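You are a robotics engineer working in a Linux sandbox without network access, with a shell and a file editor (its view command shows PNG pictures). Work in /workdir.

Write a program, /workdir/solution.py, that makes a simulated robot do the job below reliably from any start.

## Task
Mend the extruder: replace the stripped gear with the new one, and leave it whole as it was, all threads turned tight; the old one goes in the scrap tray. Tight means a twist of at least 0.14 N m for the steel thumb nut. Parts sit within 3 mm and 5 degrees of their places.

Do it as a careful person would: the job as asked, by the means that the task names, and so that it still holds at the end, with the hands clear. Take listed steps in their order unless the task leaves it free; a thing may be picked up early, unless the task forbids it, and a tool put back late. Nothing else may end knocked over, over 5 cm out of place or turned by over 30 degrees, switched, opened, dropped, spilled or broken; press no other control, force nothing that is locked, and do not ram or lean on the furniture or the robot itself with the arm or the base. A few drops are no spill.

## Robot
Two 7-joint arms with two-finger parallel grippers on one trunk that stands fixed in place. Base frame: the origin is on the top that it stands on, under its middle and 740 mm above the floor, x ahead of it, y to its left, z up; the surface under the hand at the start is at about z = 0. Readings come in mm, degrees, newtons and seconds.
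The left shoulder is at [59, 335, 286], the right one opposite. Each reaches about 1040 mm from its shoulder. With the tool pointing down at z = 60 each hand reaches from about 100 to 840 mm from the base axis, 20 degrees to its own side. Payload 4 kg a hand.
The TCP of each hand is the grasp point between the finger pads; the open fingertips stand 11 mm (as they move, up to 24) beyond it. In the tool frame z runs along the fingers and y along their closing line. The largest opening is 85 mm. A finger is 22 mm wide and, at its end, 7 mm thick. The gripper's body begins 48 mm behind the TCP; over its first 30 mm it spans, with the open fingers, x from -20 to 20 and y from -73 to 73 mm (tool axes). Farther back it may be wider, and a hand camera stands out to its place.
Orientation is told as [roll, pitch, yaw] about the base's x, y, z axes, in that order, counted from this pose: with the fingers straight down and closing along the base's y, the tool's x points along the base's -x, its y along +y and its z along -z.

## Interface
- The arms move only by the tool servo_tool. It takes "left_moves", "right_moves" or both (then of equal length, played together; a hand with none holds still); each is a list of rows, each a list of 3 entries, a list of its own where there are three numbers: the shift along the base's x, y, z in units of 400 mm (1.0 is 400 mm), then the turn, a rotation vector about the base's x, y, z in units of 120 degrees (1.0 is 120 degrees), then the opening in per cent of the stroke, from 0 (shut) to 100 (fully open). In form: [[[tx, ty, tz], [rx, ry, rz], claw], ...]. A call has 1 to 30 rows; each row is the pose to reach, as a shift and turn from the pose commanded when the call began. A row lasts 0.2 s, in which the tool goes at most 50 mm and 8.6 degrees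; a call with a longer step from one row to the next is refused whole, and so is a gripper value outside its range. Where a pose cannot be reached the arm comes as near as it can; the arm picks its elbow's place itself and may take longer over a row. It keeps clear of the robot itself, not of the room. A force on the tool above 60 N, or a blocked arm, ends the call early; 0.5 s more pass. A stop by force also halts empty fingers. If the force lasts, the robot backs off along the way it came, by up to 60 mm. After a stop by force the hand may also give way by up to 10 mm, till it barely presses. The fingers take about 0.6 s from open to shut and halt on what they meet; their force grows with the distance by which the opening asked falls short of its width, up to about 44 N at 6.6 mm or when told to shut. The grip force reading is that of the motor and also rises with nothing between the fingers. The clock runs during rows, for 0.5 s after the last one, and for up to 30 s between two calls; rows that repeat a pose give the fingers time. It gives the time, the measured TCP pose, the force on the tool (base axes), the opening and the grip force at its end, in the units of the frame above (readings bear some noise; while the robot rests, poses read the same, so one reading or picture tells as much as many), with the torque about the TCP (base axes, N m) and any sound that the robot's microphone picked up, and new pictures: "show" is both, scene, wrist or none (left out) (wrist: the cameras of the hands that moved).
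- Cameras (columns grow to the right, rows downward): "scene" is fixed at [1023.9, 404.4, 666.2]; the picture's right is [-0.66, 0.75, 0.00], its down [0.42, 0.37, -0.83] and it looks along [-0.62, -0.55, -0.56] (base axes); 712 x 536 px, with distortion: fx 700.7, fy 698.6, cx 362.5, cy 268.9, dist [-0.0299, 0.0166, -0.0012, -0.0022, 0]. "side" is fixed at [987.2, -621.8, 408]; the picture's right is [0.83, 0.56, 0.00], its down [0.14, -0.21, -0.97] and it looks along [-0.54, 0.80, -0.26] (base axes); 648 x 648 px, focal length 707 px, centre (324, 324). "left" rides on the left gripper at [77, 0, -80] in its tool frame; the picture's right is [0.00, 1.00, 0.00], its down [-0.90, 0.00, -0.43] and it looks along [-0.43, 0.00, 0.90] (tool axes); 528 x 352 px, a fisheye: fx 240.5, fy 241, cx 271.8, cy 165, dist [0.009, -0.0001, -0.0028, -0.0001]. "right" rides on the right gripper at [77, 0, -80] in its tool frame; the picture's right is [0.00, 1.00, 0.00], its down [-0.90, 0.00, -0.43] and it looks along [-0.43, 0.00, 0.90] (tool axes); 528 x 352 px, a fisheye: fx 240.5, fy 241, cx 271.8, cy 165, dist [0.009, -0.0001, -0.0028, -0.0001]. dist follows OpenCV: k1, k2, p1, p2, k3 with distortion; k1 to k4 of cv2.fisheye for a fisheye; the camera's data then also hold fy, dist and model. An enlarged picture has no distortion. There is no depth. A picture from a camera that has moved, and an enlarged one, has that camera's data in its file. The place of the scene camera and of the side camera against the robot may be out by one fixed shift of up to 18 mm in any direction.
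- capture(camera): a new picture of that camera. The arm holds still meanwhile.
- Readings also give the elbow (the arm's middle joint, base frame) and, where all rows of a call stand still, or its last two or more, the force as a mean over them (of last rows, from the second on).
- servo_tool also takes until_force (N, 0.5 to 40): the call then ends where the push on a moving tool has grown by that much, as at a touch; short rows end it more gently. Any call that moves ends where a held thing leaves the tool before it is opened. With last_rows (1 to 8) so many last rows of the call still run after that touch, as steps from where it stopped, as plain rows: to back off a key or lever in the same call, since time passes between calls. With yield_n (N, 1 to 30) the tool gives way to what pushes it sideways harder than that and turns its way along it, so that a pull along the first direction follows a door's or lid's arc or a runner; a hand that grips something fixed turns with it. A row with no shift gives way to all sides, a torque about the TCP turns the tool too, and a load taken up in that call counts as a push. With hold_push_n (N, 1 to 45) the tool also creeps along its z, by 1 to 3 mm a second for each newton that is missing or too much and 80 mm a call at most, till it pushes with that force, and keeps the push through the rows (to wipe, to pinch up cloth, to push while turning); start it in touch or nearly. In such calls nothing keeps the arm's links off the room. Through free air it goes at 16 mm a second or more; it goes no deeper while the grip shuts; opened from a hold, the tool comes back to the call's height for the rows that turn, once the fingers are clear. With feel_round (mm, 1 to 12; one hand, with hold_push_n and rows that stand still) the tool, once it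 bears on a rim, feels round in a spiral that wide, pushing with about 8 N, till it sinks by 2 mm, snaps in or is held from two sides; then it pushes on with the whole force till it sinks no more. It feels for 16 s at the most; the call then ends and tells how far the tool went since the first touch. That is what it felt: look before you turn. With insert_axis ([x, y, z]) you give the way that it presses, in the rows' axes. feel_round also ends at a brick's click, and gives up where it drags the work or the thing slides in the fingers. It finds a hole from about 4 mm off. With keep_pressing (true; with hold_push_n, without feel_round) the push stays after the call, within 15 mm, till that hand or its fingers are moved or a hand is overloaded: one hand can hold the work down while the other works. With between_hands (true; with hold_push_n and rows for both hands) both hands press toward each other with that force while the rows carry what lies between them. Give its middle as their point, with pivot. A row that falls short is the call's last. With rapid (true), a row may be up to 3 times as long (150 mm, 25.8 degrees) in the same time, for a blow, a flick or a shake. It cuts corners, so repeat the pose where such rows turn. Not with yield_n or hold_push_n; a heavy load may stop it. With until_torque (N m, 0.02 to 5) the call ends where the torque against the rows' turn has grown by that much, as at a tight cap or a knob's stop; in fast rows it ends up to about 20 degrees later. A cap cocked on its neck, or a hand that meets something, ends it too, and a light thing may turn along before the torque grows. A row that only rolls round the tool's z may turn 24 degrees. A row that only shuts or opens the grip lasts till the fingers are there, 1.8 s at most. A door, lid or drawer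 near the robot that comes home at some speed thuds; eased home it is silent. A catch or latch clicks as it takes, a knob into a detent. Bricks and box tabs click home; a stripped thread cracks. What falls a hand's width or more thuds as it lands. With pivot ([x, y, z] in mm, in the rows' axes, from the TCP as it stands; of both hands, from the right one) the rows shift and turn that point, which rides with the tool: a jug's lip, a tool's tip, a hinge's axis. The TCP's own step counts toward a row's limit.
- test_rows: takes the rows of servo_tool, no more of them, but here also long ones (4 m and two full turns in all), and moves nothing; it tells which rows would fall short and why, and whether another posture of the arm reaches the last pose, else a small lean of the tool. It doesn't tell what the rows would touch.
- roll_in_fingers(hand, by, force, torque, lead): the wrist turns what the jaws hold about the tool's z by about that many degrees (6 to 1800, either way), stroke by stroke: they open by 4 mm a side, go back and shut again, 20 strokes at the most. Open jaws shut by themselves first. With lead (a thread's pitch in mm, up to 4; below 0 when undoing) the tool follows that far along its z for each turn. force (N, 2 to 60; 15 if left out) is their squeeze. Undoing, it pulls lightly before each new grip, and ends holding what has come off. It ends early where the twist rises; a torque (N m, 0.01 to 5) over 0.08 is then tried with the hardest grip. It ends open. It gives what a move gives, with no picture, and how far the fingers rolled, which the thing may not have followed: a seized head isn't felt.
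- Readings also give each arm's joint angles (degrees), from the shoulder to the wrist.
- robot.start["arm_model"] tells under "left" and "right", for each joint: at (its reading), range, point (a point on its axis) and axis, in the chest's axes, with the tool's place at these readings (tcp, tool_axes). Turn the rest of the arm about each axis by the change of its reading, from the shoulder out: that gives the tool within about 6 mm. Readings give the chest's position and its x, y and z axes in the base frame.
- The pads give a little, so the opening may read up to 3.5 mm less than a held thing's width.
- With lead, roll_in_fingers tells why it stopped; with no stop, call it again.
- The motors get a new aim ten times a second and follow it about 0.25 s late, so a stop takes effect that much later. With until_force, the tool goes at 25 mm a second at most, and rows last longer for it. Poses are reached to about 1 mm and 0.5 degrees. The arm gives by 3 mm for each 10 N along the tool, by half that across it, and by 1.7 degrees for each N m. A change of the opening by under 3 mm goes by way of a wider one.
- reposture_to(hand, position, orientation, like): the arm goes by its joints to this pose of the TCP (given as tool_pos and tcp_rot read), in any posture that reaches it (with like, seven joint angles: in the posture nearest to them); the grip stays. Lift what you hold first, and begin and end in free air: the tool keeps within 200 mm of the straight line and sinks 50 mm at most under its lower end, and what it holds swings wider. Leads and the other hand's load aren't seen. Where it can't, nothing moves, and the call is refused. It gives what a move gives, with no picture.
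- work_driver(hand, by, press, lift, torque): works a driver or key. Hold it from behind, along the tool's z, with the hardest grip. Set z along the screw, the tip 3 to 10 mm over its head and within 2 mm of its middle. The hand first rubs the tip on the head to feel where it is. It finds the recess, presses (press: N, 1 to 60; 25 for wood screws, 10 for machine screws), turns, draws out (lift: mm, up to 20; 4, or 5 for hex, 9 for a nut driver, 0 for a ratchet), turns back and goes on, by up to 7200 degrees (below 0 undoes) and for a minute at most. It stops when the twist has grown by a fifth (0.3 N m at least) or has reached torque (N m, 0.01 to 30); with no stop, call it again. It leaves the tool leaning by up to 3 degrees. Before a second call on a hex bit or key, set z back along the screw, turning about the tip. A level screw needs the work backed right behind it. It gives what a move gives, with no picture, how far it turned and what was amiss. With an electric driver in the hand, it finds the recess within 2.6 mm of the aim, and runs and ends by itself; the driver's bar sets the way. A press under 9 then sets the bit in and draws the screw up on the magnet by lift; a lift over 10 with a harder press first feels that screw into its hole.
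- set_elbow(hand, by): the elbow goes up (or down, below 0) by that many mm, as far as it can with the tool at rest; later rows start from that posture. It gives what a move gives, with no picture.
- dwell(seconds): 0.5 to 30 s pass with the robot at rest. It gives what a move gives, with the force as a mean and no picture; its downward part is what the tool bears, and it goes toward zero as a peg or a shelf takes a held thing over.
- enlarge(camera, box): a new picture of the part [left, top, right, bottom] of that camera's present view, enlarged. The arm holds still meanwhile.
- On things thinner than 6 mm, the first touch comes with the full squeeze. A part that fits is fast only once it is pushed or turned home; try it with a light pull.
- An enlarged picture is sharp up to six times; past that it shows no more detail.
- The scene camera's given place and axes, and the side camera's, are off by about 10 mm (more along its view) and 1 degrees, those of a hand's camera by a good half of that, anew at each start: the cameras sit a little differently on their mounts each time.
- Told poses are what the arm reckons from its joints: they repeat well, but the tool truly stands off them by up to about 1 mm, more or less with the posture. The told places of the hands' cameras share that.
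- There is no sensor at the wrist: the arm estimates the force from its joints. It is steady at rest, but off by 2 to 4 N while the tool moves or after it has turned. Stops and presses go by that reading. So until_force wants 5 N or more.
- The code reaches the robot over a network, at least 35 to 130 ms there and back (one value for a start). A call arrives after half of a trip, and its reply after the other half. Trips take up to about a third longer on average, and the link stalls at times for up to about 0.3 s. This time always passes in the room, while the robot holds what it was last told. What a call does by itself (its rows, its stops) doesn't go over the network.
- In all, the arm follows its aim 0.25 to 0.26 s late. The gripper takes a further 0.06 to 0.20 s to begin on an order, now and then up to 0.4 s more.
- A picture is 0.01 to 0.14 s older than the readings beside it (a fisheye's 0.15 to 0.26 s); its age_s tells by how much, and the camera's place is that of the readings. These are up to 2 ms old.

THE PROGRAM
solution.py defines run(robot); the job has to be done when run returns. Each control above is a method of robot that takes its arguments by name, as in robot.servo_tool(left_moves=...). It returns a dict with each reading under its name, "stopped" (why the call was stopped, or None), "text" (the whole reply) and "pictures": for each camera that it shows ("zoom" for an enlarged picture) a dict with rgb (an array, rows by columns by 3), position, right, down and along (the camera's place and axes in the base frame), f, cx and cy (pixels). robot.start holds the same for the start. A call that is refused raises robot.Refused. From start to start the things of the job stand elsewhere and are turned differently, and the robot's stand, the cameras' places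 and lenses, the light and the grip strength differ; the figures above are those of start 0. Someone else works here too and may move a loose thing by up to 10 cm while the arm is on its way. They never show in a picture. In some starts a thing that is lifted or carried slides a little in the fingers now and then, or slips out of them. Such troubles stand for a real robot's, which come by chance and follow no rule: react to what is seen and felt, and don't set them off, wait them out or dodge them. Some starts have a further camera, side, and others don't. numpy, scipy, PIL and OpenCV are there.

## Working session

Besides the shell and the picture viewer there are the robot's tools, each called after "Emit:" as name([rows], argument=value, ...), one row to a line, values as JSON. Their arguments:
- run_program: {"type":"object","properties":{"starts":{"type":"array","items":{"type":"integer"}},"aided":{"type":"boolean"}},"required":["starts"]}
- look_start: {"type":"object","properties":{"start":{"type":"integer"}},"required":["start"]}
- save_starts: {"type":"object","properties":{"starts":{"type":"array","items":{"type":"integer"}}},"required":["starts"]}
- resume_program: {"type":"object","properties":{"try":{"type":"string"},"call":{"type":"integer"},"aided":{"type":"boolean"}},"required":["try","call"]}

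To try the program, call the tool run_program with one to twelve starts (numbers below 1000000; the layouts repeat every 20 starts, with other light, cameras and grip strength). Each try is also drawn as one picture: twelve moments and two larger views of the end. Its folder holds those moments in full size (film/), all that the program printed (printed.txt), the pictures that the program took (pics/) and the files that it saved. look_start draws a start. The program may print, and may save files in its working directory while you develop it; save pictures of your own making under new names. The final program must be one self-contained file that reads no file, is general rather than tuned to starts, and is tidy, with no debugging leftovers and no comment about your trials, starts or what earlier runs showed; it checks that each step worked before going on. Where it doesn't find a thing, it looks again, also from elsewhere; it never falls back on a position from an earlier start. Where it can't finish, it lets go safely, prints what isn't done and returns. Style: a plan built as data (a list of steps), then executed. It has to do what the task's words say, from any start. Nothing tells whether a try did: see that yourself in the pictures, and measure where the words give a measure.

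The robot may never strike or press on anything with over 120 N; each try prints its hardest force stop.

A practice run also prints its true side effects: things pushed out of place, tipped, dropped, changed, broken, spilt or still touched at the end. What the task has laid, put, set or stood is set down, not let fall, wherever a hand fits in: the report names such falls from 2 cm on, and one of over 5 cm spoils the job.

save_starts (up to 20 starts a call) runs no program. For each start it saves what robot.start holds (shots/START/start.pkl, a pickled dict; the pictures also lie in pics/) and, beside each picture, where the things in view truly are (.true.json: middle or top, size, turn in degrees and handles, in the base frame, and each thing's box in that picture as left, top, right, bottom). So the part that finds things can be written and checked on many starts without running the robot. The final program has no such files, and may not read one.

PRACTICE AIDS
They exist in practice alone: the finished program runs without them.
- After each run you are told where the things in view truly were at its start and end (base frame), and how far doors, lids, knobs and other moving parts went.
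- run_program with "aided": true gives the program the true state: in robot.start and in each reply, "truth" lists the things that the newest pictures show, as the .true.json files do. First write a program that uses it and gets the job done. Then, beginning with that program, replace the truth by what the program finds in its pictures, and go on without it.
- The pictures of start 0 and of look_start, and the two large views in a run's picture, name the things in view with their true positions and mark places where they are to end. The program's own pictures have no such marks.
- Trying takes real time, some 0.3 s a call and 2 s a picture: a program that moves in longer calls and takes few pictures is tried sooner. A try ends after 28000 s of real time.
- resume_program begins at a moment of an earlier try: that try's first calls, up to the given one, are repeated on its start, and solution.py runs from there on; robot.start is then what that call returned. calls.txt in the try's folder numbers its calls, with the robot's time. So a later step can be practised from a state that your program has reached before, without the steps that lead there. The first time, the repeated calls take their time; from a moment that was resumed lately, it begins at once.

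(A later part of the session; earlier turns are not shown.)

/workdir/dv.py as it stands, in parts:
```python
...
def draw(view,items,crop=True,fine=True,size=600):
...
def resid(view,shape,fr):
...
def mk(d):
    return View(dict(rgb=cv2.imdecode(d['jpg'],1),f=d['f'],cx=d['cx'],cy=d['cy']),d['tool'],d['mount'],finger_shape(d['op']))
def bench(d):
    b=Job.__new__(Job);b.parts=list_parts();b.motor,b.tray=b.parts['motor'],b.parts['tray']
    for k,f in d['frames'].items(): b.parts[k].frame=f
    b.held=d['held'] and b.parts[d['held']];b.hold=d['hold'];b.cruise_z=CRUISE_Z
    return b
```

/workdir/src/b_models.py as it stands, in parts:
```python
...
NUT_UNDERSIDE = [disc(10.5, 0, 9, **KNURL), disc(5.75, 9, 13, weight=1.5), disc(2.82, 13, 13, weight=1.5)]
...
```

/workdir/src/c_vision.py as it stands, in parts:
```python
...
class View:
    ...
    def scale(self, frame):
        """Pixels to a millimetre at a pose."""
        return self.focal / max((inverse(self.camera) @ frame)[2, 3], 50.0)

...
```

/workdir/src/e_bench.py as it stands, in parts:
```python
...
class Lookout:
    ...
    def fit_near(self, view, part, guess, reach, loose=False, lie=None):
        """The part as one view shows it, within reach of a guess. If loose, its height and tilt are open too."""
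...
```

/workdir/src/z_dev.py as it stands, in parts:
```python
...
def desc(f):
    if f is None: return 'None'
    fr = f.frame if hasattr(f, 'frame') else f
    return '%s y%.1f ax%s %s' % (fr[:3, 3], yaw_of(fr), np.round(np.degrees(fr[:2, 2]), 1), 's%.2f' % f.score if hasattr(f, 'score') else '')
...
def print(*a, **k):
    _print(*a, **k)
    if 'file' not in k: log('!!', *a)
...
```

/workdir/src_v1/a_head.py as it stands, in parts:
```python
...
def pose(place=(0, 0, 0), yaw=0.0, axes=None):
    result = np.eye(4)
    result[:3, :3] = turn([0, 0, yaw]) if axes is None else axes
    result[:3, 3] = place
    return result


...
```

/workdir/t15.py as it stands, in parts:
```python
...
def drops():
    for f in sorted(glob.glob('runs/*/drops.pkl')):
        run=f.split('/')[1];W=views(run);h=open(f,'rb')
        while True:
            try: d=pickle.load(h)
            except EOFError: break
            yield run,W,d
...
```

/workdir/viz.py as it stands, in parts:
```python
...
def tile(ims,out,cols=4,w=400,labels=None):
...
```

```bash
cd /workdir && cat src/f_job.py src/z_dev.py
```

```text
# ---------------------------------------------------------------- the job

LEAD = PITCH * (YAW_HIGH - YAW_LOW) / 360       # how far a nut goes in one stroke of the wrist
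TIGHT_TORQUE = 0.3
NUDGES = ((0, 0), (0.9, 0), (-0.9, 0), (0, 0.9), (0, -0.9))
CALIBRATION_STATIONS = ((-90, 40, 125), (0, 45, 80), (0, 0, 45), (-90, 0, 45), (-180, 0, 45), (-180, 45, 80),
                        (-260, 10, 60), (-90, 45, 60))


class Job(Handler):
    """The steps of the repair. Each one checks its own outcome, and raises Trouble if that is not right."""

    def find_extruder(self):
        """Stow the helping hand, and calibrate the working hand's camera on the cover's label."""
        cover = self.parts["cover"]
        picture = self.robot.capture(camera="scene")["pictures"]["scene"]
        likely = best_poses(View(picture, told_tool(picture)), COVER[:2], pose([560, 0, COVER_Z]),
                            grid(span(220, 4), span(400, 4), rz=span(85, 10)), 4, 4, everywhere=True)
        if (likely[0].frame[1, 3] > 140) != (self.main.hand == "left"):
            self.main, self.helper = self.helper, self.main
        self.helper.stow()
        self.arm, self.cruise_z = self.main, HIGH_Z
        stations = [(fit.frame[:3, 3], yaw) for fit, yaw in zip(likely, (-90, 0, -180, -45))]
        found, _ = next(self.search(cover, stations), (None, None))
        if found is None:
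            raise Trouble("the extruder is not to be seen")
        guess = pose([*found.frame[:2, 3], COVER_Z], wrap(yaw_of(found.frame), 180))
        self.cruise_z = CRUISE_Z - 6
        views, labels, offsets = [], [], []
        for yaw, back, height in CALIBRATION_STATIONS:
            self.stand_over(cover.top(guess), yaw, back, height)
            view = self.arm.look(apply(guess, hull(LABEL)), 22)
            changes = grid(span(26, 2), span(26, 2), span(12, 6), rz=span(3, 3))
            fit = locate(view, COVER[:2], guess, changes, 2.0, [9, 9, 9, 1, 1, 3])
            if fit.score > 1.3 * SEEN:
                views.append(view)
                labels.append(fit.frame)
                offsets.append(self.arm.tool[:3, 3] - view.tool[:3, 3])
                if len(views) > 1:
                    self.arm.mount, guess, _ = calibrate(views, labels, self.arm.mount)
        if len(views) < 5:
            raise Trouble("the cover's label cannot be made out")
        self.arm.picture_offset = np.mean(offsets, axis=0)
        for view in views:
            view.tool = shifted(view.tool, self.arm.picture_offset)
        self.arm.mount, cover.frame, error = calibrate(views, labels, self.arm.mount)
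        if error > 0.6:
            raise Trouble("the views of the cover's label do not agree")
        self.cruise_z = CRUISE_Z
        self.motor.frame = at_height(cover.frame, 0)
        for name in ("old gear", "housing", "first nut", "second nut"):
            self.parts[name].frame = self.seat_of(self.parts[name])

    def find_deck(self):
        """Measure the uppermost of cover, housing and motor, and let all that is built in follow it."""
        built = [part for part in self.parts.values() if self.seated(part)]
        top = self.deck()[0]
        self.find(top)
        if abs(top.frame[2, 3] - top.seat[2]) > 3 or tilt_of(top.frame) > 3:
            top.frame = self.seat_of(top) if top is not self.motor else pose([*top.frame[:2, 3], 0], yaw_of(top.frame))
            raise Trouble(f"the {top.name} does not sit right")
        self.motor.frame = pose([*top.frame[:2, 3], 0], wrap(yaw_of(top.frame), 180))
        for part in built:
            part.frame = self.seat_of(part)

    def draw_off(self, part):
        """Lift the held part straight off its posts."""
        start = self.arm.aim
        lift = max(part.post_top + 4 - (start @ self.hold)[2, 3], 2)
        if self.arm.slide(shifted(start, [0, 0, lift]), 5, until_force=2 * TOUCH):
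            self.check_held()
            self.arm.slide(start, 5, until_force=2 * TOUCH)
            raise Trouble(f"the {part.name} sticks")

    def unscrew(self, nut):
        """Run the nut up in long strokes; the last bit is rolled off with a light pull, which tells when it is free."""
        arm, width = self.arm, nut.lie.width
        for _ in range(int((THREAD_START_Z - nut.frame[2, 3] - 0.2) / LEAD)):
            arm.roll_to(YAW_LOW, claw=width + 9)
            arm.roll_to(YAW_HIGH, LEAD, claw=width - 8)
        arm.roll_to(YAW_LOW + 25, claw=width + 9)
        for _ in range(3):
            arm.twist(by=-1080, force=25, lead=-PITCH)
            if self.holding():
                return arm.grip(0)
        raise Trouble(f"the {nut.name} does not come off")

    def take(self, part):
        """Get a measured part into the hand, from the extruder or wherever it lies. Tells whether it sits square."""
        built_in = part.lie is part.upright and self.on_posts(part, part.frame)
        square = self.pick(part)
        if built_in:
            if part.is_a(NUT):
                self.unscrew(part)
            self.draw_off(part)
        return square and not built_in

    def lies_ready(self, part):
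        return part.lie is part.upright and part.frame[2, 3] < BOARD_Z + 1 and tilt_of(part.frame) < 3

    def take_off(self, part):
        """Bring a part from the extruder, or from wherever it has got to, to lie upright on the board."""
        if part is self.deck()[0]:
            self.find_deck()
        else:
            self.find(part)
        for _ in range(3):
            if not self.lies_ready(part):
                berth = self.berth(part)
                self.take(part)
                self.lay_aside(berth)
                self.find(part)
        if not self.lies_ready(part):
            raise Trouble(f"the {part.name} does not lie right")
        part.fallen = False

    def scrap(self, gear):
        self.find(self.tray)
        self.find(gear)
        if gear.fallen or not self.in_tray(gear.frame):
            gear.fallen = False
            if gear.lie is not gear.upright:
                self.take_off(gear)
            self.take(gear)
            self.find(self.tray)
            inward = np.clip((inverse(self.tray.frame) @ self.motor.frame)[:2, 3] / 8, [-5, -12], [5, 12])
            place = apply(self.tray.frame, [*inward, TRAY_FLOOR])
            self.put_down([self.level_pose(place, yaw) for yaw in range(-270, 1, 15)], 28)
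            self.find(self.tray)
            self.find(gear)
            if not self.in_tray(gear.frame):
                raise Trouble(f"the {gear.name} is not in the tray")

    def find_posts(self, part):
        """The pose in which a part fits on its posts, as they are seen now."""
        self.find_deck()
        shape = PIN_POST if part.is_a(GEAR) else STUD_POST
        guesses = [self.motor.frame @ pose([*post, 0]) for post in part.posts]
        view = self.arm.look([apply(guess, [0, 0, part.post_top]) for guess in guesses], 12)
        changes, around = grid(span(3, 0.25), span(3, 0.25)), self.screens(self.motor)
        fits = [locate(view, shape, guess, changes, 0.4, [2, 2, 0, 0, 0, 0], around=around) for guess in guesses]
        places = [fit.frame[:2, 3] for fit in fits]
        seen, built = complex(*(places[-1] - places[0])), complex(*np.subtract(part.posts[-1], part.posts[0]))
        if min(fit.score for fit in fits) < 0.7 * SEEN or abs(abs(seen) - abs(built)) > 1.2:
            return self.seat_of(part)
        return pose([*np.mean(places, axis=0), part.seat[2]], np.angle(seen * built.conjugate(), deg=True))

    def fetch(self, part):
        """Get a part into the hand so that it sits square. Tells the pose in which it fits on its posts."""
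        if part.fallen or not self.lies_ready(part):
            self.take_off(part)
        for _ in range(3):
            target = self.find_posts(part)
            self.find(part)
            if self.take(part):
                return target if part.lie.period else self.level_pose(target[:3, 3], WORK_YAW)
            self.lay_aside(self.berth(part))
        raise Trouble(f"the {part.name} cannot be taken squarely")

    def lower_on(self, part, foot_z):
        """Fetch a part and lower it over its posts till it bears at a height. It stays in the fingers."""
        target = at_height(self.fetch(part), foot_z)
        self.travel(target @ inverse(self.hold))
        for nudge in NUDGES:
            goal = shifted(target, [*nudge, 0])
            over = at_height(goal, part.post_top + 8)
            self.arm.move(over @ inverse(self.hold), 15)
            if self.slid():
                if tilt_of(DOWN @ self.hold) > 3:
                    raise Trouble(f"the {part.name} has turned in the fingers")
                self.arm.move(over @ inverse(self.hold), 5)
            short = self.feel(goal @ inverse(self.hold), 3, 5)
            self.check_held()
            if -3 < short < 1.4:
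                return
            self.draw_off(part)
        raise Trouble(f"the {part.name} does not go on")

    def gauge(self, part):
        """Measure a part's height on its posts by the parallax between two views. Tells whether it is on them."""
        guess = pose([*self.seat_of(part)[:2, 3], part.frame[2, 3]], yaw_of(part.frame))
        places, slopes = [], []
        for yaw in (-180, 0):
            self.stand_over(part.top(guess), yaw, 10)
            view = self.look_at(part, guess, 8)
            fit = self.fit_near(view, part, guess, 7)
            if fit.score < (SURE if part.lie.period else SEEN):
                part.fallen = True
                return False
            sight = view.camera[:3, 3] - part.top(fit.frame)
            places.append(fit.frame[:3, 3])
            slopes.append(sight / sight[2])
        spread = slopes[0] - slopes[1]
        rise = (places[1] - places[0]) @ spread / (spread @ spread)
        part.frame = pose(np.mean(places, axis=0) + rise * np.mean(slopes, axis=0), yaw_of(fit.frame))
        part.fallen = not self.on_posts(part, part.frame)
        return not part.fallen

    def check_seat(self, part):
        if not (self.gauge(part) and self.seated(part)):
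            raise Trouble(f"the {part.name} is not on its seat")

    def put_on(self, part):
        if not (self.on_posts(part, part.frame) and self.gauge(part) and self.seated(part)):
            self.lower_on(part, part.seat[2])
            self.let_go()
            self.check_seat(part)

    def screw_on(self, nut):
        """Run the nut down with a light grip that slips once it bears, and then tighten it by torque."""
        arm, width = self.arm, nut.upright.width
        if self.on_posts(nut, nut.frame) and self.gauge(nut):
            foot = nut.frame[2, 3]
            self.pick(nut)
        else:
            foot = THREAD_START_Z
            self.lower_on(nut, foot)
        while foot > NUT_Z - 0.2:
            foot -= PITCH * (arm.yaw() - YAW_LOW) / 360
            arm.roll_to(YAW_LOW, max(foot, NUT_Z) - 0.5 - (arm.aim @ self.hold)[2, 3], claw=width - 4.5)
            self.hold = inverse(nut.lie.grip(0))
            arm.roll_to(YAW_HIGH, max(foot, NUT_Z) - (arm.aim @ self.hold)[2, 3], claw=width + 9)
        tight = 0
        for _ in range(6):
            tight = tight + 1 if "torque asked for" in arm.twist(by=720, torque=TIGHT_TORQUE, lead=PITCH) else 0
            if tight == 2:
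                break
        self.let_go()
        self.check_seat(nut)
        if tight < 2:
            raise Trouble(f"the {nut.name} does not get tight")

    def stand_clear(self):
        self.arm.claw = STROKE
        self.stand_over(self.motor.top(), WORK_YAW, 100, 150)


@dataclass(frozen=True)
class Step:
    aim: str
    action: str
    part: str = None


PLAN = [
    Step("find the extruder", "find_extruder"),
    Step("find the scrap tray", "find", "tray"),
    Step("find the new gear", "find", "new gear"),
    Step("undo the first thumb nut", "take_off", "first nut"),
    Step("undo the second thumb nut", "take_off", "second nut"),
    Step("take off the cover", "take_off", "cover"),
    Step("take off the gear housing", "take_off", "housing"),
    Step("put the stripped gear in the scrap tray", "scrap", "old gear"),
    Step("fit the new gear", "put_on", "new gear"),
    Step("put the gear housing back", "put_on", "housing"),
    Step("put the cover back", "put_on", "cover"),
    Step("screw the second thumb nut tight", "screw_on", "second nut"),
    Step("screw the first thumb nut tight", "screw_on", "first nut"),
    Step("see that the stripped gear is still in the scrap tray", "scrap", "old gear"),
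    Step("bring the hand clear", "stand_clear"),
]
ATTEMPTS = 5


def carry_out(job, step):
    """Do a step, over again if need be. Tells whether it is done."""
    parts = [job.parts[step.part]] if step.part else []
    for attempt in range(ATTEMPTS):
        try:
            if attempt:
                job.free_hand()
            getattr(job, step.action)(*parts)
            return True
        except (Trouble, job.robot.Refused) as trouble:
            print(f"{step.aim}: {trouble}")
    return False


def run(robot):
    job = Job(robot)
    for number, step in enumerate(PLAN):
        if not carry_out(job, step):
            carry_out(job, Step("let go", "free_hand"))
            print("Not done: " + "; ".join(rest.aim for rest in PLAN[number:]))
            return
    print("The extruder is mended.")


# ======== DEV
import pickle, time, sys
np.set_printoptions(precision=2, suppress=True, linewidth=200)
LOG = open('log.txt', 'w')
def log(*a): print(*a, file=LOG, flush=True)
def desc(f):
    if f is None: return 'None'
    fr = f.frame if hasattr(f, 'frame') else f
    return '%s y%.1f ax%s %s' % (fr[:3, 3], yaw_of(fr), np.round(np.degrees(fr[:2, 2]), 1), 's%.2f' % f.score if hasattr(f, 'score') else '')
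class Spy:
    def __init__(s, r): s.r = r; s.start = r.start; s.Refused = r.Refused; s.n = 0; s.pic = 0; s.truth = []; s.t = 0
    def __getattr__(s, name):
        def call(**kw):
            r = getattr(s.r, name)(**kw); s.n += 1
            if r.get('truth'): s.truth = r['truth']
            if name in ('enlarge', 'capture'): s.pic += 1; return r
            h = 'left' if 'left_moves' in kw or kw.get('hand') == 'left' else 'right'; s.t = r['t']
            rows = kw.get(h + '_moves'); o = {k: v for k, v in kw.items() if 'moves' not in k and k != 'hand'}
            log('    .', s.n, name[:5], 't%.1f' % r['t'], np.array(r[h + '_tool_pos']), np.array(r[h + '_tcp_rot']), 'F', np.array(r[h + '_force']), 'Tz', r[h + '_torque'][2], 'op', r[h + '_opening'], r[h + '_grip_force'], 'j7', r[h + '_joint angles'][6],
                ('d', np.round(np.array(rows[-1][0]) * 400, 1).tolist(), round(rows[-1][1][2] * 120)) if rows else '', o or '', (r['stopped'] or '')[:110], [l for l in r['text'].split('\n') if not l.startswith(('left', 'right', 'chest', 't:', 'stopped'))] or '')
            return r
        return call
def tr(spy, part):
    key = {'old gear': 'stripped', 'first nut': 'nut', 'second nut': 'nut', 'housing': 'gear housing'}.get(part.name, part.name)
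    return [(t['centre'], t.get('yaw'), t.get('tilt'), t.get('foot_top_z')) for t in spy.truth if key in t['name'] and 'centre' in t]
VIEWS = []
def wrap_method(cls, name, after):
    f = getattr(cls, name)
    def g(self, *a, **k):
        t0 = time.process_time(); r = f(self, *a, **k); after(self, r, time.process_time() - t0, *a, **k); return r
    setattr(cls, name, g)
def _look(self, v, dt, *a):
    v.n = self.robot.n; VIEWS.append(dict(n=v.n, jpg=cv2.imencode('.png', v.rgb.astype(np.uint8))[1], f=v.focal, cx=v.centre[0] + .5, cy=v.centre[1] + .5, tool=v.tool, mount=self.mount, op=self.opening, truth=self.robot.truth, frames={k: p.frame for k, p in JOB.parts.items()}, held=JOB.held and JOB.held.name, hold=JOB.hold))
    pickle.dump(VIEWS[-1], open('views.pkl', 'ab')); VIEWS.clear()
wrap_method(Arm, 'look', _look)
wrap_method(Job, 'fit_near', lambda s, r, dt, v, p, g, reach, *a, **k: log('   fit', v.n, p.name, 'r%.0f' % reach, desc(r), 'L%d' % p.lies.index(r.lie), '%.1fs' % dt))
wrap_method(Job, 'measure', lambda s, r, dt, p, *a: log('  MEASURE', p.name, r, 'L%d' % p.lies.index(p.lie), desc(p.frame), tr(s.robot, p)))
wrap_method(Job, 'slid', lambda s, r, dt: log('  SLID' if r else '  steady', s.robot.n, s.held.name, desc(DOWN @ s.hold), 'free', desc(LAST['locate']), 'now', desc(s.arm.tool @ s.hold), tr(s.robot, s.held)))
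wrap_method(Job, 'pick', lambda s, r, dt, p: log('  PICK', p.name, r, desc(DOWN @ s.hold), tr(s.robot, p)))
wrap_method(Job, 'feel', lambda s, r, dt, *a: log('  FEEL short %.2f' % r))
wrap_method(Job, 'find_posts', lambda s, r, dt, p: log('  POSTS', p.name, desc(r), 'seat', desc(s.seat_of(p)), 'last', desc(LAST['locate'])))
wrap_method(Job, 'gauge', lambda s, r, dt, p: log('  SEAT', p.name, r, desc(p.frame), tr(s.robot, p)))
LAST = {}
_locate, _best_fit, _calibrate = locate, best_fit, calibrate
def locate(*a, **k):
    LAST['locate'] = r = _locate(*a, **k); LAST['two'] = None; return r
def best_fit(f):
    r = _best_fit(f); LAST['two'] = Fit(r.frame, r.score); return r
def calibrate(v, *a):
    r = _calibrate(v, *a); o = inverse(TOLD_MOUNT) @ r[0]; log('  CAL', len(v), o[:3, 3], turn_vector(o), desc(r[1]), 'rms %.2f' % r[2], desc(LAST['locate'])); return r
_print = print
def print(*a, **k):
    _print(*a, **k)
    if 'file' not in k: log('!!', *a)
def run(robot):
    global JOB
    spy = Spy(robot); first = 0
    if RESUME:
        st = pickle.load(open(RESUME, 'rb')); spy.start = st['start']; first = st['step']
    JOB = job = Job(spy)
    if RESUME:
        for k, f in st['frames'].items(): job.parts[k].frame = f
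        job.arm.__dict__.update({k: st['arm'][k] for k in ('mount', 'picture_offset', 'claw')}); job.cruise_z = CRUISE_Z
    for number, step in list(enumerate(PLAN))[first:UNTIL]:
        log('STEP', number, step.aim, 'call', spy.n, 't', spy.t, 'cpu %.0f' % time.process_time())
        pickle.dump(dict(step=number, start=spy.start, frames={k: p.frame for k, p in job.parts.items()}, arm={k: v for k, v in job.arm.__dict__.items() if k != 'robot'}), open('state%d.pkl' % number, 'wb'))
        if not carry_out(job, step):
            carry_out(job, Step("let go", "free_hand"))
            print("Not done from: " + step.aim); return
    print('done', spy.n, spy.t)
```

```bash
cd /workdir && cat dv.py t15.py t17.py x2.py lg.sh sv.py; ls; ls runs | head -80
```

```text
import pickle,time,viz,glob
for f in ('a_head','b_models','c_vision','d_arm','e_bench','f_job'): exec(open(f'/workdir/src/{f}.py').read())
np.set_printoptions(precision=2,suppress=True,linewidth=200)
def draw(view,items,crop=True,fine=True,size=600):
    im=view.rgb.astype(np.uint8);pts=[view.project(fr,view.edges(sh,fr,fine)[0]) for sh,fr in items]
    allp=np.vstack(pts+[np.zeros((0,2))])
    if crop and len(allp)>3:
        c=(allp.min(0)+allp.max(0))/2;h=(allp.max(0)-allp.min(0)).max()*.6+8
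    else: c=np.array([264,264]);h=264
    k=size/(2*h);M=np.array([[k,0,size/2-k*c[0]],[0,k,size/2-k*c[1]]])
    im=cv2.warpAffine(im,M,(size,size),flags=cv2.INTER_CUBIC)
    for p,col in zip(pts,[(0,255,0),(0,128,255),(255,0,255),(255,255,0)]*5):
        for q in p@M[:,:2].T+M[:,2]: cv2.circle(im,(int(q[0]*16),int(q[1]*16)),20,col,-1,cv2.LINE_AA,4)
    return im
def desc(f):
    fr=f.frame if hasattr(f,'frame') else f
    return '%s yaw %.2f axis %s %s'%(fr[:3,3],yaw_of(fr),np.degrees(fr[:2,2]),'score %.2f'%f.score if hasattr(f,'score') else '')
def resid(view,shape,fr):
    out=[]
    for i,p in enumerate(shape):
        sh=[Prism(**dict(q.__dict__,weight=1.0*(j==i))) for j,q in enumerate(shape)]
        e=view.edges(sh,fr)
        if len(e[0])<5: out.append('-');continue
        f,n,t=view.trace(e,fr,0.7);u=view.project(fr,e[0])
        nn=np.cross(e[1],[0,0,1.]);vert=np.abs(e[1][:,2])>.9;nn[vert]=unit((e[0][vert]-[p.x,p.y,0])*[1,1,0])
        g=((view.project(fr,e[0]+.1*nn)-u)*n).sum(1)/.1;d=((f-u)*n).sum(1)/g;ok=t>.4*e[2]
        if ok.sum()<5: out.append('-');continue
        x=least_squares(lambda x:(d-x[0]-nn[:,:2]@x[1:])[ok],np.zeros(3),loss='cauchy',f_scale=.1).x
        out.append('%d:%s'%(i,x))
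    return ' '.join(out)
def views(run):
    f=open(glob.glob(f'/workdir/runs/{run}/views.pkl')[0],'rb');out={}
    while True:
        try: d=pickle.load(f)
        except EOFError: return out
        out[d['n']]=d
def mk(d):
    return View(dict(rgb=cv2.imdecode(d['jpg'],1),f=d['f'],cx=d['cx'],cy=d['cy']),d['tool'],d['mount'],finger_shape(d['op']))
def bench(d):
    b=Job.__new__(Job);b.parts=list_parts();b.motor,b.tray=b.parts['motor'],b.parts['tray']
    for k,f in d['frames'].items(): b.parts[k].frame=f
    b.held=d['held'] and b.parts[d['held']];b.hold=d['hold'];b.cruise_z=CRUISE_Z
    return b
from dv import *
def drops():
    for f in sorted(glob.glob('runs/*/drops.pkl')):
        run=f.split('/')[1];W=views(run);h=open(f,'rb')
        while True:
            try: d=pickle.load(h)
            except EOFError: break
            yield run,W,d
if __name__=='__main__':
    ims=[];lab=[]
    for i,(run,W,d) in enumerate(drops()):
        ims.append(cv2.imdecode(W[d['close'][2]]['jpg'],1));lab.append('%d %s t%d'%(i,d['name'],d['truth']['tilt']))
    viz.tile(ims,'pics/a.png',6,250,lab)
# offline: spot + recognise on the drop data
from t15 import *
import sys
D=list(drops())
class A: pass
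ims=[];lab=[]
for i in [int(a) for a in sys.argv[1:]] or range(len(D)):
    run,W,d=D[i];t=d['truth']
    if t['centre'][2]<0: continue
    out=[];t0=time.time()
    b=bench(W[d['wide'][0]]);b.felt=[];p=b.parts[d['name']];p.fallen=True;b.held=None;p.frame=pose(d['place'])
    z=b.deck()[1] if t['foot_top_z'][0]>50 else 9
    c=pose([*t['centre'][:2],z])
    for n in d['wide']:
        view=mk(W[n]);place=np.r_[d['place'][:2],z]
        fits=[b.fit_near(view,p,fr,max(2.0,lie.shape[0].half_y/9),lie=lie) for lie in p.lies for fr in b.likenesses(view,p,lie,place,130,8)]
        fits=sorted([f for f in fits if f.score>.2 and not b.mistaken(view,p,f)],key=lambda f:-f.score)
        good=[f for f in fits if apart(f.frame,c)<14];bad=[f for f in fits if apart(f.frame,c)>=14]
        out.append('w %s/%s'%('L%d %.2f'%(p.lies.index(good[0].lie),good[0].score) if good else '-','L%d %.2f'%(p.lies.index(bad[0].lie),bad[0].score) if bad else '-'))
    t1=time.time()
    for n in d['zoom']+d['close'][1:3]:
        view=mk(W[n]);f=b.recognise(view,p,Fit(shifted(c,[3,-2,0]),1,p.upright))
        out.append('| L%d %.2f t%.0f d%.0f z%.0f'%(p.lies.index(f.lie),f.score,tilt_of(f.frame),apart(f.frame,c),f.frame[2,3]))
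    print(i,d['name'],t['tilt'],' '.join(out),'%.0fs %.0fs'%((t1-t0)/2,(time.time()-t1)/4),flush=True)

def drop_data(job, spy, part, rng, tag):
    arm = job.arm
    job.rise()
    here = arm.aim
    seat = job.seat_of(part)
    over = apart(here, seat) < 10
    end = job.berth(part) if over else seat
    goal = pose([*end[:2, 3], here[2, 3]], axes=here[:3, :3])
    shift = goal[:3, 3] - here[:3, 3]; count = int(np.linalg.norm(shift) / 40) + 1
    k = rng.integers(0, count) if over else rng.integers(max(count - 3, 0), count)
    rows = [[(shift * min(i + 1, count) / count / 400).tolist(), [0, 0, 0], 0 if i < k else (part.width + 14) / .85] for i in range(count + 4)]
    arm.read(spy.servo_tool(right_moves=rows)); arm.aim = arm.tool; arm.claw = part.width + 14
    job.held = None
    spy.dwell(seconds=2.0)
    place = np.r_[(here[:3, 3] + shift * min(k + 1.5, count) / count)[:2], BOARD_Z]
    key = {'old gear': 'stripped', 'first nut': 'nut', 'second nut': 'nut', 'housing': 'gear housing'}.get(part.name, part.name)
    def truth():
        ts = [t for t in spy.truth if key in t['name'] and 'tilt' in t]
        if 'nut' in key:
            other = job.parts['first nut' if part.name == 'second nut' else 'second nut']
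            if len(ts) == 2: return max(ts, key=lambda t: np.linalg.norm(t['centre'] - other.top()))
            ts = [t for t in ts if np.linalg.norm(t['centre'] - other.top()) > 15]
        return ts[0] if ts else None
    job.stand_over(place, -90, 35, 200); wide = [arm.look(place + hull([disc(125, 0, 0)]), 0).n]
    t = truth()
    if t is None:
        spy.capture(camera='scene'); t = truth()
    if t is None:
        log('DROP', tag, part.name, 'lost'); part.frame = pose([900, 0, 0]); return False
    log('DROP', tag, part.name, 'out' if over else 'in', k, count, 'rel', np.array(t['centre']) - job.motor.frame[:3, 3], 'tilt', t['tilt'], t['foot_top_z'])
    c = np.array(t['centre'])
    if t['tilt'] < 2 and t['foot_top_z'][0] < 10:
        part.frame = pose([*c[:2], t['foot_top_z'][0]], t['yaw'] - 90); return True
    ball = c + hull([disc(max(p.half_y for p in part.body), -5, 5)])
    zoom = [arm.look(ball, 12).n]
    job.stand_over(place, -250, 35, 200); wide.append(arm.look(place + hull([disc(125, 0, 0)]), 0).n); zoom.append(arm.look(ball, 12).n)
    close = []
    job.cruise_z = max(CRUISE_Z, t['foot_top_z'][1] + 15)
    for yaw in (-270, -180, -90, 0):
        job.stand_over(c, yaw, 35, 110); close.append(arm.look(ball, 10).n)
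    t2 = truth() or t
    pickle.dump(dict(name=part.name, place=place, truth=t2, first=t, wide=wide, zoom=zoom, close=close), open('drops.pkl', 'ab'))
    part.frame = pose([*c[:2], t['foot_top_z'][0]], t['yaw'] - 90)
    if t['foot_top_z'][1] > 60: raise StopIteration
    return False

def run(robot):
    global JOB
    spy = Spy(robot); JOB = job = Job(spy)
    rng = np.random.default_rng(int(abs(robot.start['right_tool_pos'][0]) * 10))
    for step in PLAN[:3]: carry_out(job, step)
    try:
        for name in ('first nut', 'second nut', 'cover', 'housing', 'old gear', 'new gear'):
            part = job.parts[name]
            for i in range(4):
                for attempt in range(2):
                    try:
                        job.find(part); job.take(part); job.rise(); job.check_held(); break
                    except Trouble as e:
                        log('!!', e); job.free_hand()
                if job.held is None or not drop_data(job, spy, part, rng, i): break
    except (StopIteration, Trouble) as e: log('!! end', e)
#!/bin/bash
# lg.sh run fromstep tostep [all]
awk -v a=$2 -v b=$3 '/^STEP/{s=$2} s>=a&&s<=b' runs/$1/log.txt | grep -v 'fit .* r[25] .*[0-9]s$^' | ( [ "$4" = all ] && cat || grep -v '^    \.' ) | sed -e 's/  */ /g; s/\[ /[/g; s/ \]/]/g; s/ax\[-*0\. -*0\.\]//g; s/servo //; s/(right hand)//; s/the commanded pose.*//; s/until_force/uf/' | cut -c1-${W:-200}
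from dv import *
import sys
W=views(sys.argv[1]);ns=[int(a) for a in sys.argv[2:]] or list(W)
ns=[n for n in ns if n in W]
viz.tile([cv2.imdecode(W[n]['jpg'],1) for n in ns],'pics/a.png',5 if len(ns)<21 else 8,320 if len(ns)<21 else 200,[str(n) for n in ns])
base.py
build.py
dv.py
ed.py
lg.sh
lst.py
mont.py
mounts.pkl
pics
reg.py
runs
shots
solution.py
src
src_v1
start0
sv.py
t1.py
t10.py
t11.py
t12.py
t13.py
t14.py
t15.py
t16.py
t17.py
t2.py
t3.py
t4.py
t5.py
t6.py
t7.py
t8.py
t9.py
v0.py
viz.py
x1.py
x2.py
002_start7
003_start0
004_start0
005_start11
005_start15
005_start17
005_start3
005_start4
005_start5
006_start11
006_start15
006_start17
006_start3
006_start4
006_start5
007_start0
008_start0
009_start0
010_start0
011_start0
012_start0
013_start0
013_start3
014_start0
014_start3
014_start4
014_start7
015_start1
015_start10
015_start11
015_start12
015_start13
015_start14
015_start15
015_start2
015_start5
015_start6
015_start8
015_start9
016_start1
016_start13
016_start16
016_start17
016_start18
016_start19
016_start5
016_start9
```

```bash
cd /workdir && python t15.py && grep -h DROP runs/016*/log.txt | cut -c1-140 | awk '{print}' | head -120
```

```text
DROP 0 first nut out 1 4 rel [13.93  3.88 92.  ] tilt 0 [86.0, 99.0]
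DROP 0 first nut out 1 2 rel [ 58.04 -95.25  16.  ] tilt 0 [9.0, 22.0]
DROP 1 first nut in 1 2 rel [  74.04 -115.25   16.  ] tilt 180 [9.0, 22.0]
DROP 0 second nut out 1 4 rel [33.04 51.75 16.  ] tilt 180 [9.0, 22.0]
DROP 0 cover out 3 4 rel [72.04 87.75 14.  ] tilt 0 [9.0, 18.0]
DROP 1 cover in 2 5 rel [39.04 51.75 39.  ] tilt 72 [18.0, 61.0]
DROP 0 first nut out 1 3 rel [-41.55 -82.28  16.  ] tilt 0 [9.0, 22.0]
DROP 1 first nut in 1 2 rel [ 19.45 -70.28  16.  ] tilt 180 [9.0, 22.0]
DROP 0 second nut out 0 4 rel [-172.55  160.72    7.  ] tilt 180 [0.0, 13.0]
DROP 0 cover out 0 4 rel [-48.55 -42.28  30.  ] tilt 90 [9.0, 51.0]
DROP 0 housing out 3 4 rel [70.45 76.72 20.  ] tilt 0 [9.0, 31.0]
DROP 1 housing in 1 3 rel [92.45 33.72 20.  ] tilt 180 [9.0, 31.0]
DROP 0 old gear out 1 3 rel [-30.55  73.72  18.  ] tilt 0 [9.0, 28.0]
DROP 1 old gear in 0 2 rel [-29.55 108.72  20.  ] tilt 126 [-2.0, 42.0]
DROP 0 new gear in 0 3 rel [ -1.55 110.72  22.  ] tilt 14 [8.0, 36.0]
DROP 0 first nut out 0 2 rel [  473.   -1905.92  -729.  ] tilt 90 [-744.0, -714.0]
DROP 0 first nut out 2 4 rel [ -18.31 -105.73   16.  ] tilt 180 [9.0, 22.0]
DROP 0 second nut out 3 5 rel [   9.69 -148.73   16.  ] tilt 180 [9.0, 22.0]
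DROP 0 cover out 1 4 rel [-72.31 -40.73  14.  ] tilt 180 [9.0, 18.0]
DROP 0 housing out 0 3 rel [ 69.69 -61.73  20.  ] tilt 0 [9.0, 31.0]
DROP 1 housing in 0 3 rel [ 60.69 -50.73  20.  ] tilt 0 [9.0, 31.0]
DROP 0 old gear out 1 3 rel [-69.31  31.27  18.  ] tilt 0 [9.0, 28.0]
DROP 1 old gear in 0 2 rel [-51.31  26.27  20.  ] tilt 7 [8.0, 32.0]
DROP 0 new gear in 2 3 rel [11.69 36.27 64.  ] tilt 0 [55.0, 74.0]
DROP 0 first nut out 0 2 rel [ 26.33 -63.48  16.  ] tilt 180 [9.0, 22.0]
DROP 0 second nut out 3 4 rel [  67.33 -108.48   16.  ] tilt 0 [9.0, 22.0]
DROP 1 second nut in 4 5 rel [ 353.33 -341.48 -720.  ] tilt 135 [-735.0, -705.0]
DROP 0 cover out 3 4 rel [30.33 92.52 14.  ] tilt 0 [9.0, 18.0]
DROP 1 cover in 1 3 rel [ 19.33 136.52  14.  ] tilt 180 [9.0, 18.0]
DROP 0 housing out 1 4 rel [-102.67  -18.48   20.  ] tilt 180 [9.0, 31.0]
DROP 0 old gear out 0 3 rel [49.33  5.52 20.  ] tilt 8 [8.0, 33.0]
DROP 0 new gear in 3 6 rel [  74.33 -122.48   18.  ] tilt 0 [9.0, 28.0]
DROP 1 new gear in 1 4 rel [ 50.33 -78.48  22.  ] tilt 16 [8.0, 37.0]
DROP 0 first nut out 0 4 rel [ 14.   -39.35  97.  ] tilt 0 [91.0, 104.0]
DROP 0 first nut out 1 4 rel [93.9  11.41 16.  ] tilt 180 [9.0, 22.0]
DROP 0 second nut out 0 3 rel [-17.1  262.41  11.  ] tilt 90 [-4.0, 26.0]
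DROP 0 cover out 2 4 rel [ 63.9  -81.59  14.  ] tilt 0 [9.0, 18.0]
DROP 1 cover in 2 3 rel [ 80.9  -33.59  20.  ] tilt 171 [9.0, 32.0]
DROP 0 housing out 2 4 rel [-165.1    72.41   17.  ] tilt 15 [0.0, 35.0]
DROP 0 old gear out 0 2 rel [-125.1    29.41   25.  ] tilt 30 [6.0, 45.0]
DROP 0 new gear in 1 4 rel [ -6.1  -82.59  18.  ] tilt 0 [9.0, 28.0]
DROP 1 new gear in 0 3 rel [ -2.1  -70.59  18.  ] tilt 0 [9.0, 28.0]
DROP 2 new gear in 1 3 rel [-146.1  -162.59   16.  ] tilt 30 [-3.0, 36.0]
```

View /workdir/pics/a.png

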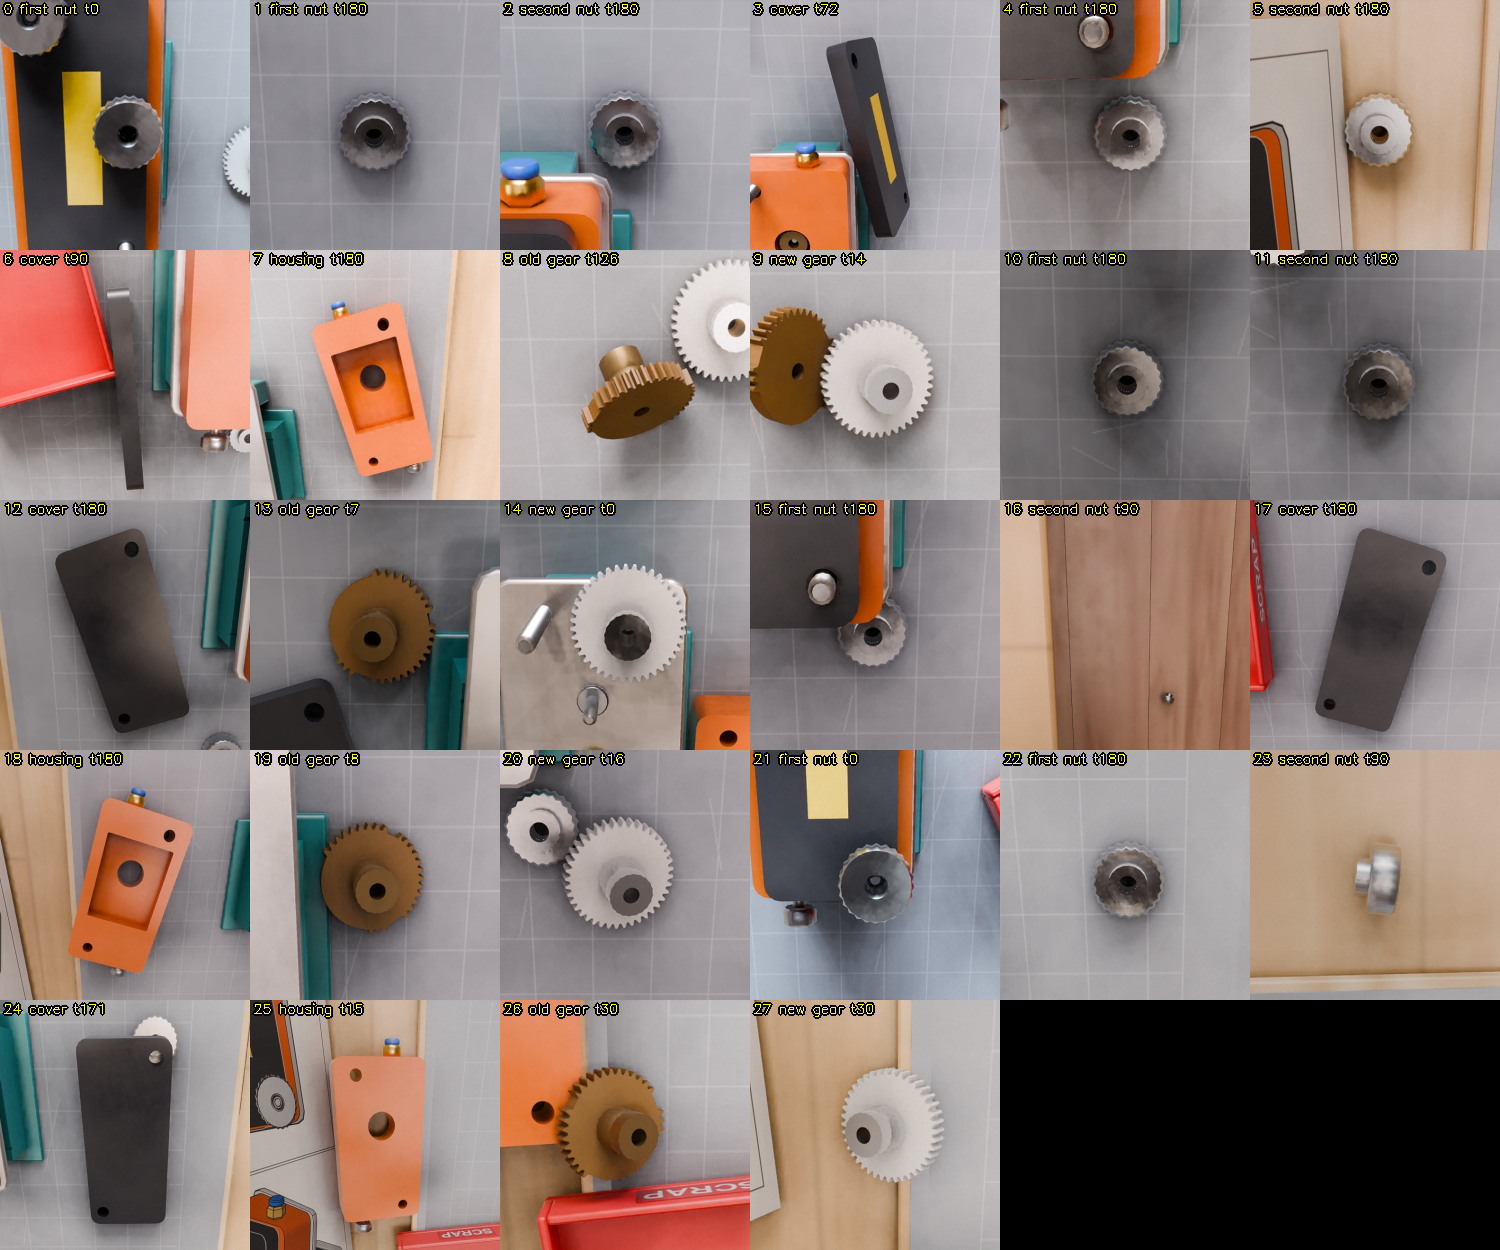

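```bash
cd /workdir && (OMP_NUM_THREADS=1 python t17.py 0 1 2 3 4 5 6 10 > /tmp/a.txt 2>&1 & OMP_NUM_THREADS=1 python t17.py 11 15 21 22 23 24 25 > /tmp/b.txt 2>&1; wait; cat /tmp/a.txt /tmp/b.txt)
```

```text
0 first nut 0 w L0 0.72/L2 0.69 w L0 0.95/L2 0.65 | L0 0.73 t0 d1 z86 | L0 0.92 t0 d1 z86 | L0 0.79 t0 d1 z86 | L0 0.70 t0 d1 z86 6s 1s
1 first nut 180 w L0 0.65/L2 0.51 w L0 0.68/L2 0.71 | L1 0.57 t0 d2 z4 | L1 0.74 t0 d3 z-5 | L1 0.65 t0 d1 z8 | L0 0.46 t0 d2 z5 5s 1s
2 second nut 180 w L0 0.74/L1 0.71 w L0 0.83/L2 0.46 | L1 0.76 t0 d2 z-3 | L1 0.76 t0 d4 z-2 | L1 0.71 t0 d1 z8 | L1 0.69 t0 d1 z8 5s 1s
3 cover 72 w L0 0.31/L2 0.58 w L2 0.65/L2 0.79 | L2 0.78 t31 d42 z6 | L2 0.68 t0 d8 z7 | L2 0.82 t20 d5 z10 | L2 0.58 t33 d19 z15 3s 2s
4 first nut 180 w L0 0.70/L2 0.38 w L0 0.86/L2 0.37 | L0 0.45 t0 d1 z7 | L0 0.63 t0 d1 z2 | L1 0.68 t0 d0 z1 | L1 0.52 t0 d1 z8 5s 1s
5 second nut 180 w -/L2 0.79 w -/L2 0.73 | L0 0.00 t0 d4 z9 | L2 0.41 t0 d15 z9 | L0 0.00 t0 d4 z9 | L0 0.00 t0 d4 z9 5s 1s
6 cover 90 w L2 0.42/L0 0.33 w -/L1 0.25 | L2 0.50 t33 d41 z16 | L2 0.59 t3 d27 z8 | L2 0.40 t32 d33 z18 | L2 0.67 t5 d27 z15 3s 2s
10 first nut 180 w L0 0.81/L2 0.42 w L0 0.82/L2 0.42 | L1 0.72 t0 d0 z-5 | L1 0.72 t0 d4 z-4 | L1 0.63 t0 d0 z9 | L1 0.66 t0 d1 z7 5s 1s
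11 second nut 180 w L0 0.78/L2 0.61 w L0 0.78/L2 0.43 | L1 0.74 t0 d3 z-4 | L1 0.73 t0 d1 z-4 | L1 0.70 t0 d1 z9 | L1 0.64 t0 d1 z9 5s 1s
15 first nut 180 w L0 0.84/L2 0.73 w L0 0.75/L2 0.65 | L1 0.63 t0 d2 z-4 | L1 0.76 t0 d4 z-1 | L1 0.62 t0 d3 z1 | L0 0.42 t0 d4 z8 5s 1s
21 first nut 0 w L0 0.71/L2 0.66 w L0 0.94/L2 0.60 | L0 0.84 t0 d0 z90 | L0 0.94 t0 d1 z91 | L0 0.73 t0 d1 z90 | L0 0.69 t0 d0 z90 7s 1s
22 first nut 180 w L0 0.73/L2 0.79 w L0 0.72/L2 0.72 | L1 0.73 t0 d5 z-5 | L1 0.71 t0 d3 z-5 | L1 0.64 t0 d2 z-1 | L1 0.55 t0 d1 z1 5s 1s
23 second nut 90 w -/L2 0.40 w -/L2 0.38 | L0 0.00 t0 d14 z9 | L2 0.42 t0 d18 z7 | L2 0.44 t0 d3 z2 | L2 0.47 t0 d4 z3 5s 1s
24 cover 171 w L1 0.69/L2 0.78 w L1 0.53/L2 0.53 | L1 0.88 t8 d1 z16 | L2 0.87 t20 d35 z9 | L1 0.89 t9 d2 z15 | L1 0.92 t8 d1 z16 3s 2s
25 housing 15 w L0 0.68/L2 0.83 w L0 0.76/L0 0.41 | L2 0.81 t15 d14 z12 | L2 0.61 t15 d19 z11 | L2 0.69 t30 d23 z18 | L0 0.76 t6 d4 z5 4s 2s
```

```bash
cd /workdir && cat > t18.py <<'EOF'
from t15 import *
D=list(drops())
ims=[];lab=[]
for i in (1,2,4,10,22):
    run,W,d=D[i];t=d['truth']
    b=bench(W[d['wide'][0]]);b.felt=[];p=b.parts[d['name']];p.fallen=True;b.held=None;p.frame=pose(d['place'])
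    c=pose([*t['centre'][:2],9])
    for n in (d['zoom'][0],d['close'][2]):
        view=mk(W[n]);f=b.fit_near(view,p,c,4,False,p.lies[1])
        print(i,n,desc(f),resid(view,NUT_UNDERSIDE,f.frame), 'scale %.1f'%view.scale(c))
        if i in (1,4,22):
            ims+=[draw(view,[(NUT_UNDERSIDE,f.frame)],size=500)];lab.append(str(i))
viz.tile(ims,'pics/a.png',3,500,lab)
EOF
python t18.py
```

```text
1 97 [ 563.54 -165.78    9.  ] yaw 6.69 axis [0. 0.] score 0.59 0:[-0.29  0.21  0.27] 1:[-0.12 -0.07  0.15] 2:[-0.02 -0.01 -0.01] scale 4.6
1 109 [ 563.5  -163.66    9.  ] yaw -7.00 axis [0. 0.] score 0.42 0:[-0.13  0.08 -0.19] 1:[-0.05  0.01  0.08] 2:[ 0.06 -0.09 -0.03] scale 6.9
2 144 [522.73   1.42   9.  ] yaw -2.98 axis [0. 0.] score 0.59 0:[-0.09  0.06 -0.  ] 1:[-0.02 -0.01  0.01] 2:[-0.04  0.02 -0.02] scale 4.5
2 156 [522.78   0.59   9.  ] yaw 7.71 axis [0. 0.] score 0.67 0:[-0.09  0.03 -0.09] 1:[-0.   -0.01  0.01] 2:[-0. -0.  0.] scale 6.8
4 90 [ 560.21 -220.86    9.  ] yaw 0.02 axis [0. 0.] score 0.30 0:[-0.36  0.36 -0.12] 1:[-0.01  0.48 -0.15] 2:[-0.08  0.5  -0.2 ] scale 4.9
4 102 [ 561.02 -221.61    9.  ] yaw 0.09 axis [0. 0.] score 0.51 0:[-0.24 -0.25  0.19] 1:[-0.01  0.01 -0.01] 2:[-0.05  0.05  0.04] scale 6.8
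10 84 [ 572.6  -155.81    9.  ] yaw -2.82 axis [0. 0.] score 0.48 0:[-0.07  0.06  0.  ] 1:[-0.1   0.02 -0.03] 2:[-0.04  0.04  0.  ] scale 4.6
10 96 [ 572.54 -155.72    9.  ] yaw 2.05 axis [0. 0.] score 0.70 0:[-0.48  0.03  0.02] 1:[ 0.04  0.   -0.01] 2:[ 0.02 -0.   -0.01] scale 6.8
22 92 [633.39  11.8    9.  ] yaw 3.75 axis [0. 0.] score 0.56 0:[-0.2   0.16  0.08] 1:[-0.16 -0.11  0.17] 2:[-0.04 -0.01 -0.01] scale 4.7
22 104 [633.85  12.39   9.  ] yaw 1.50 axis [0. 0.] score 0.62 0:[-0.09  0.06 -0.1 ] 1:[ 0.01 -0.   -0.  ] 2:[-0.01 -0.04  0.04] scale 6.7
```

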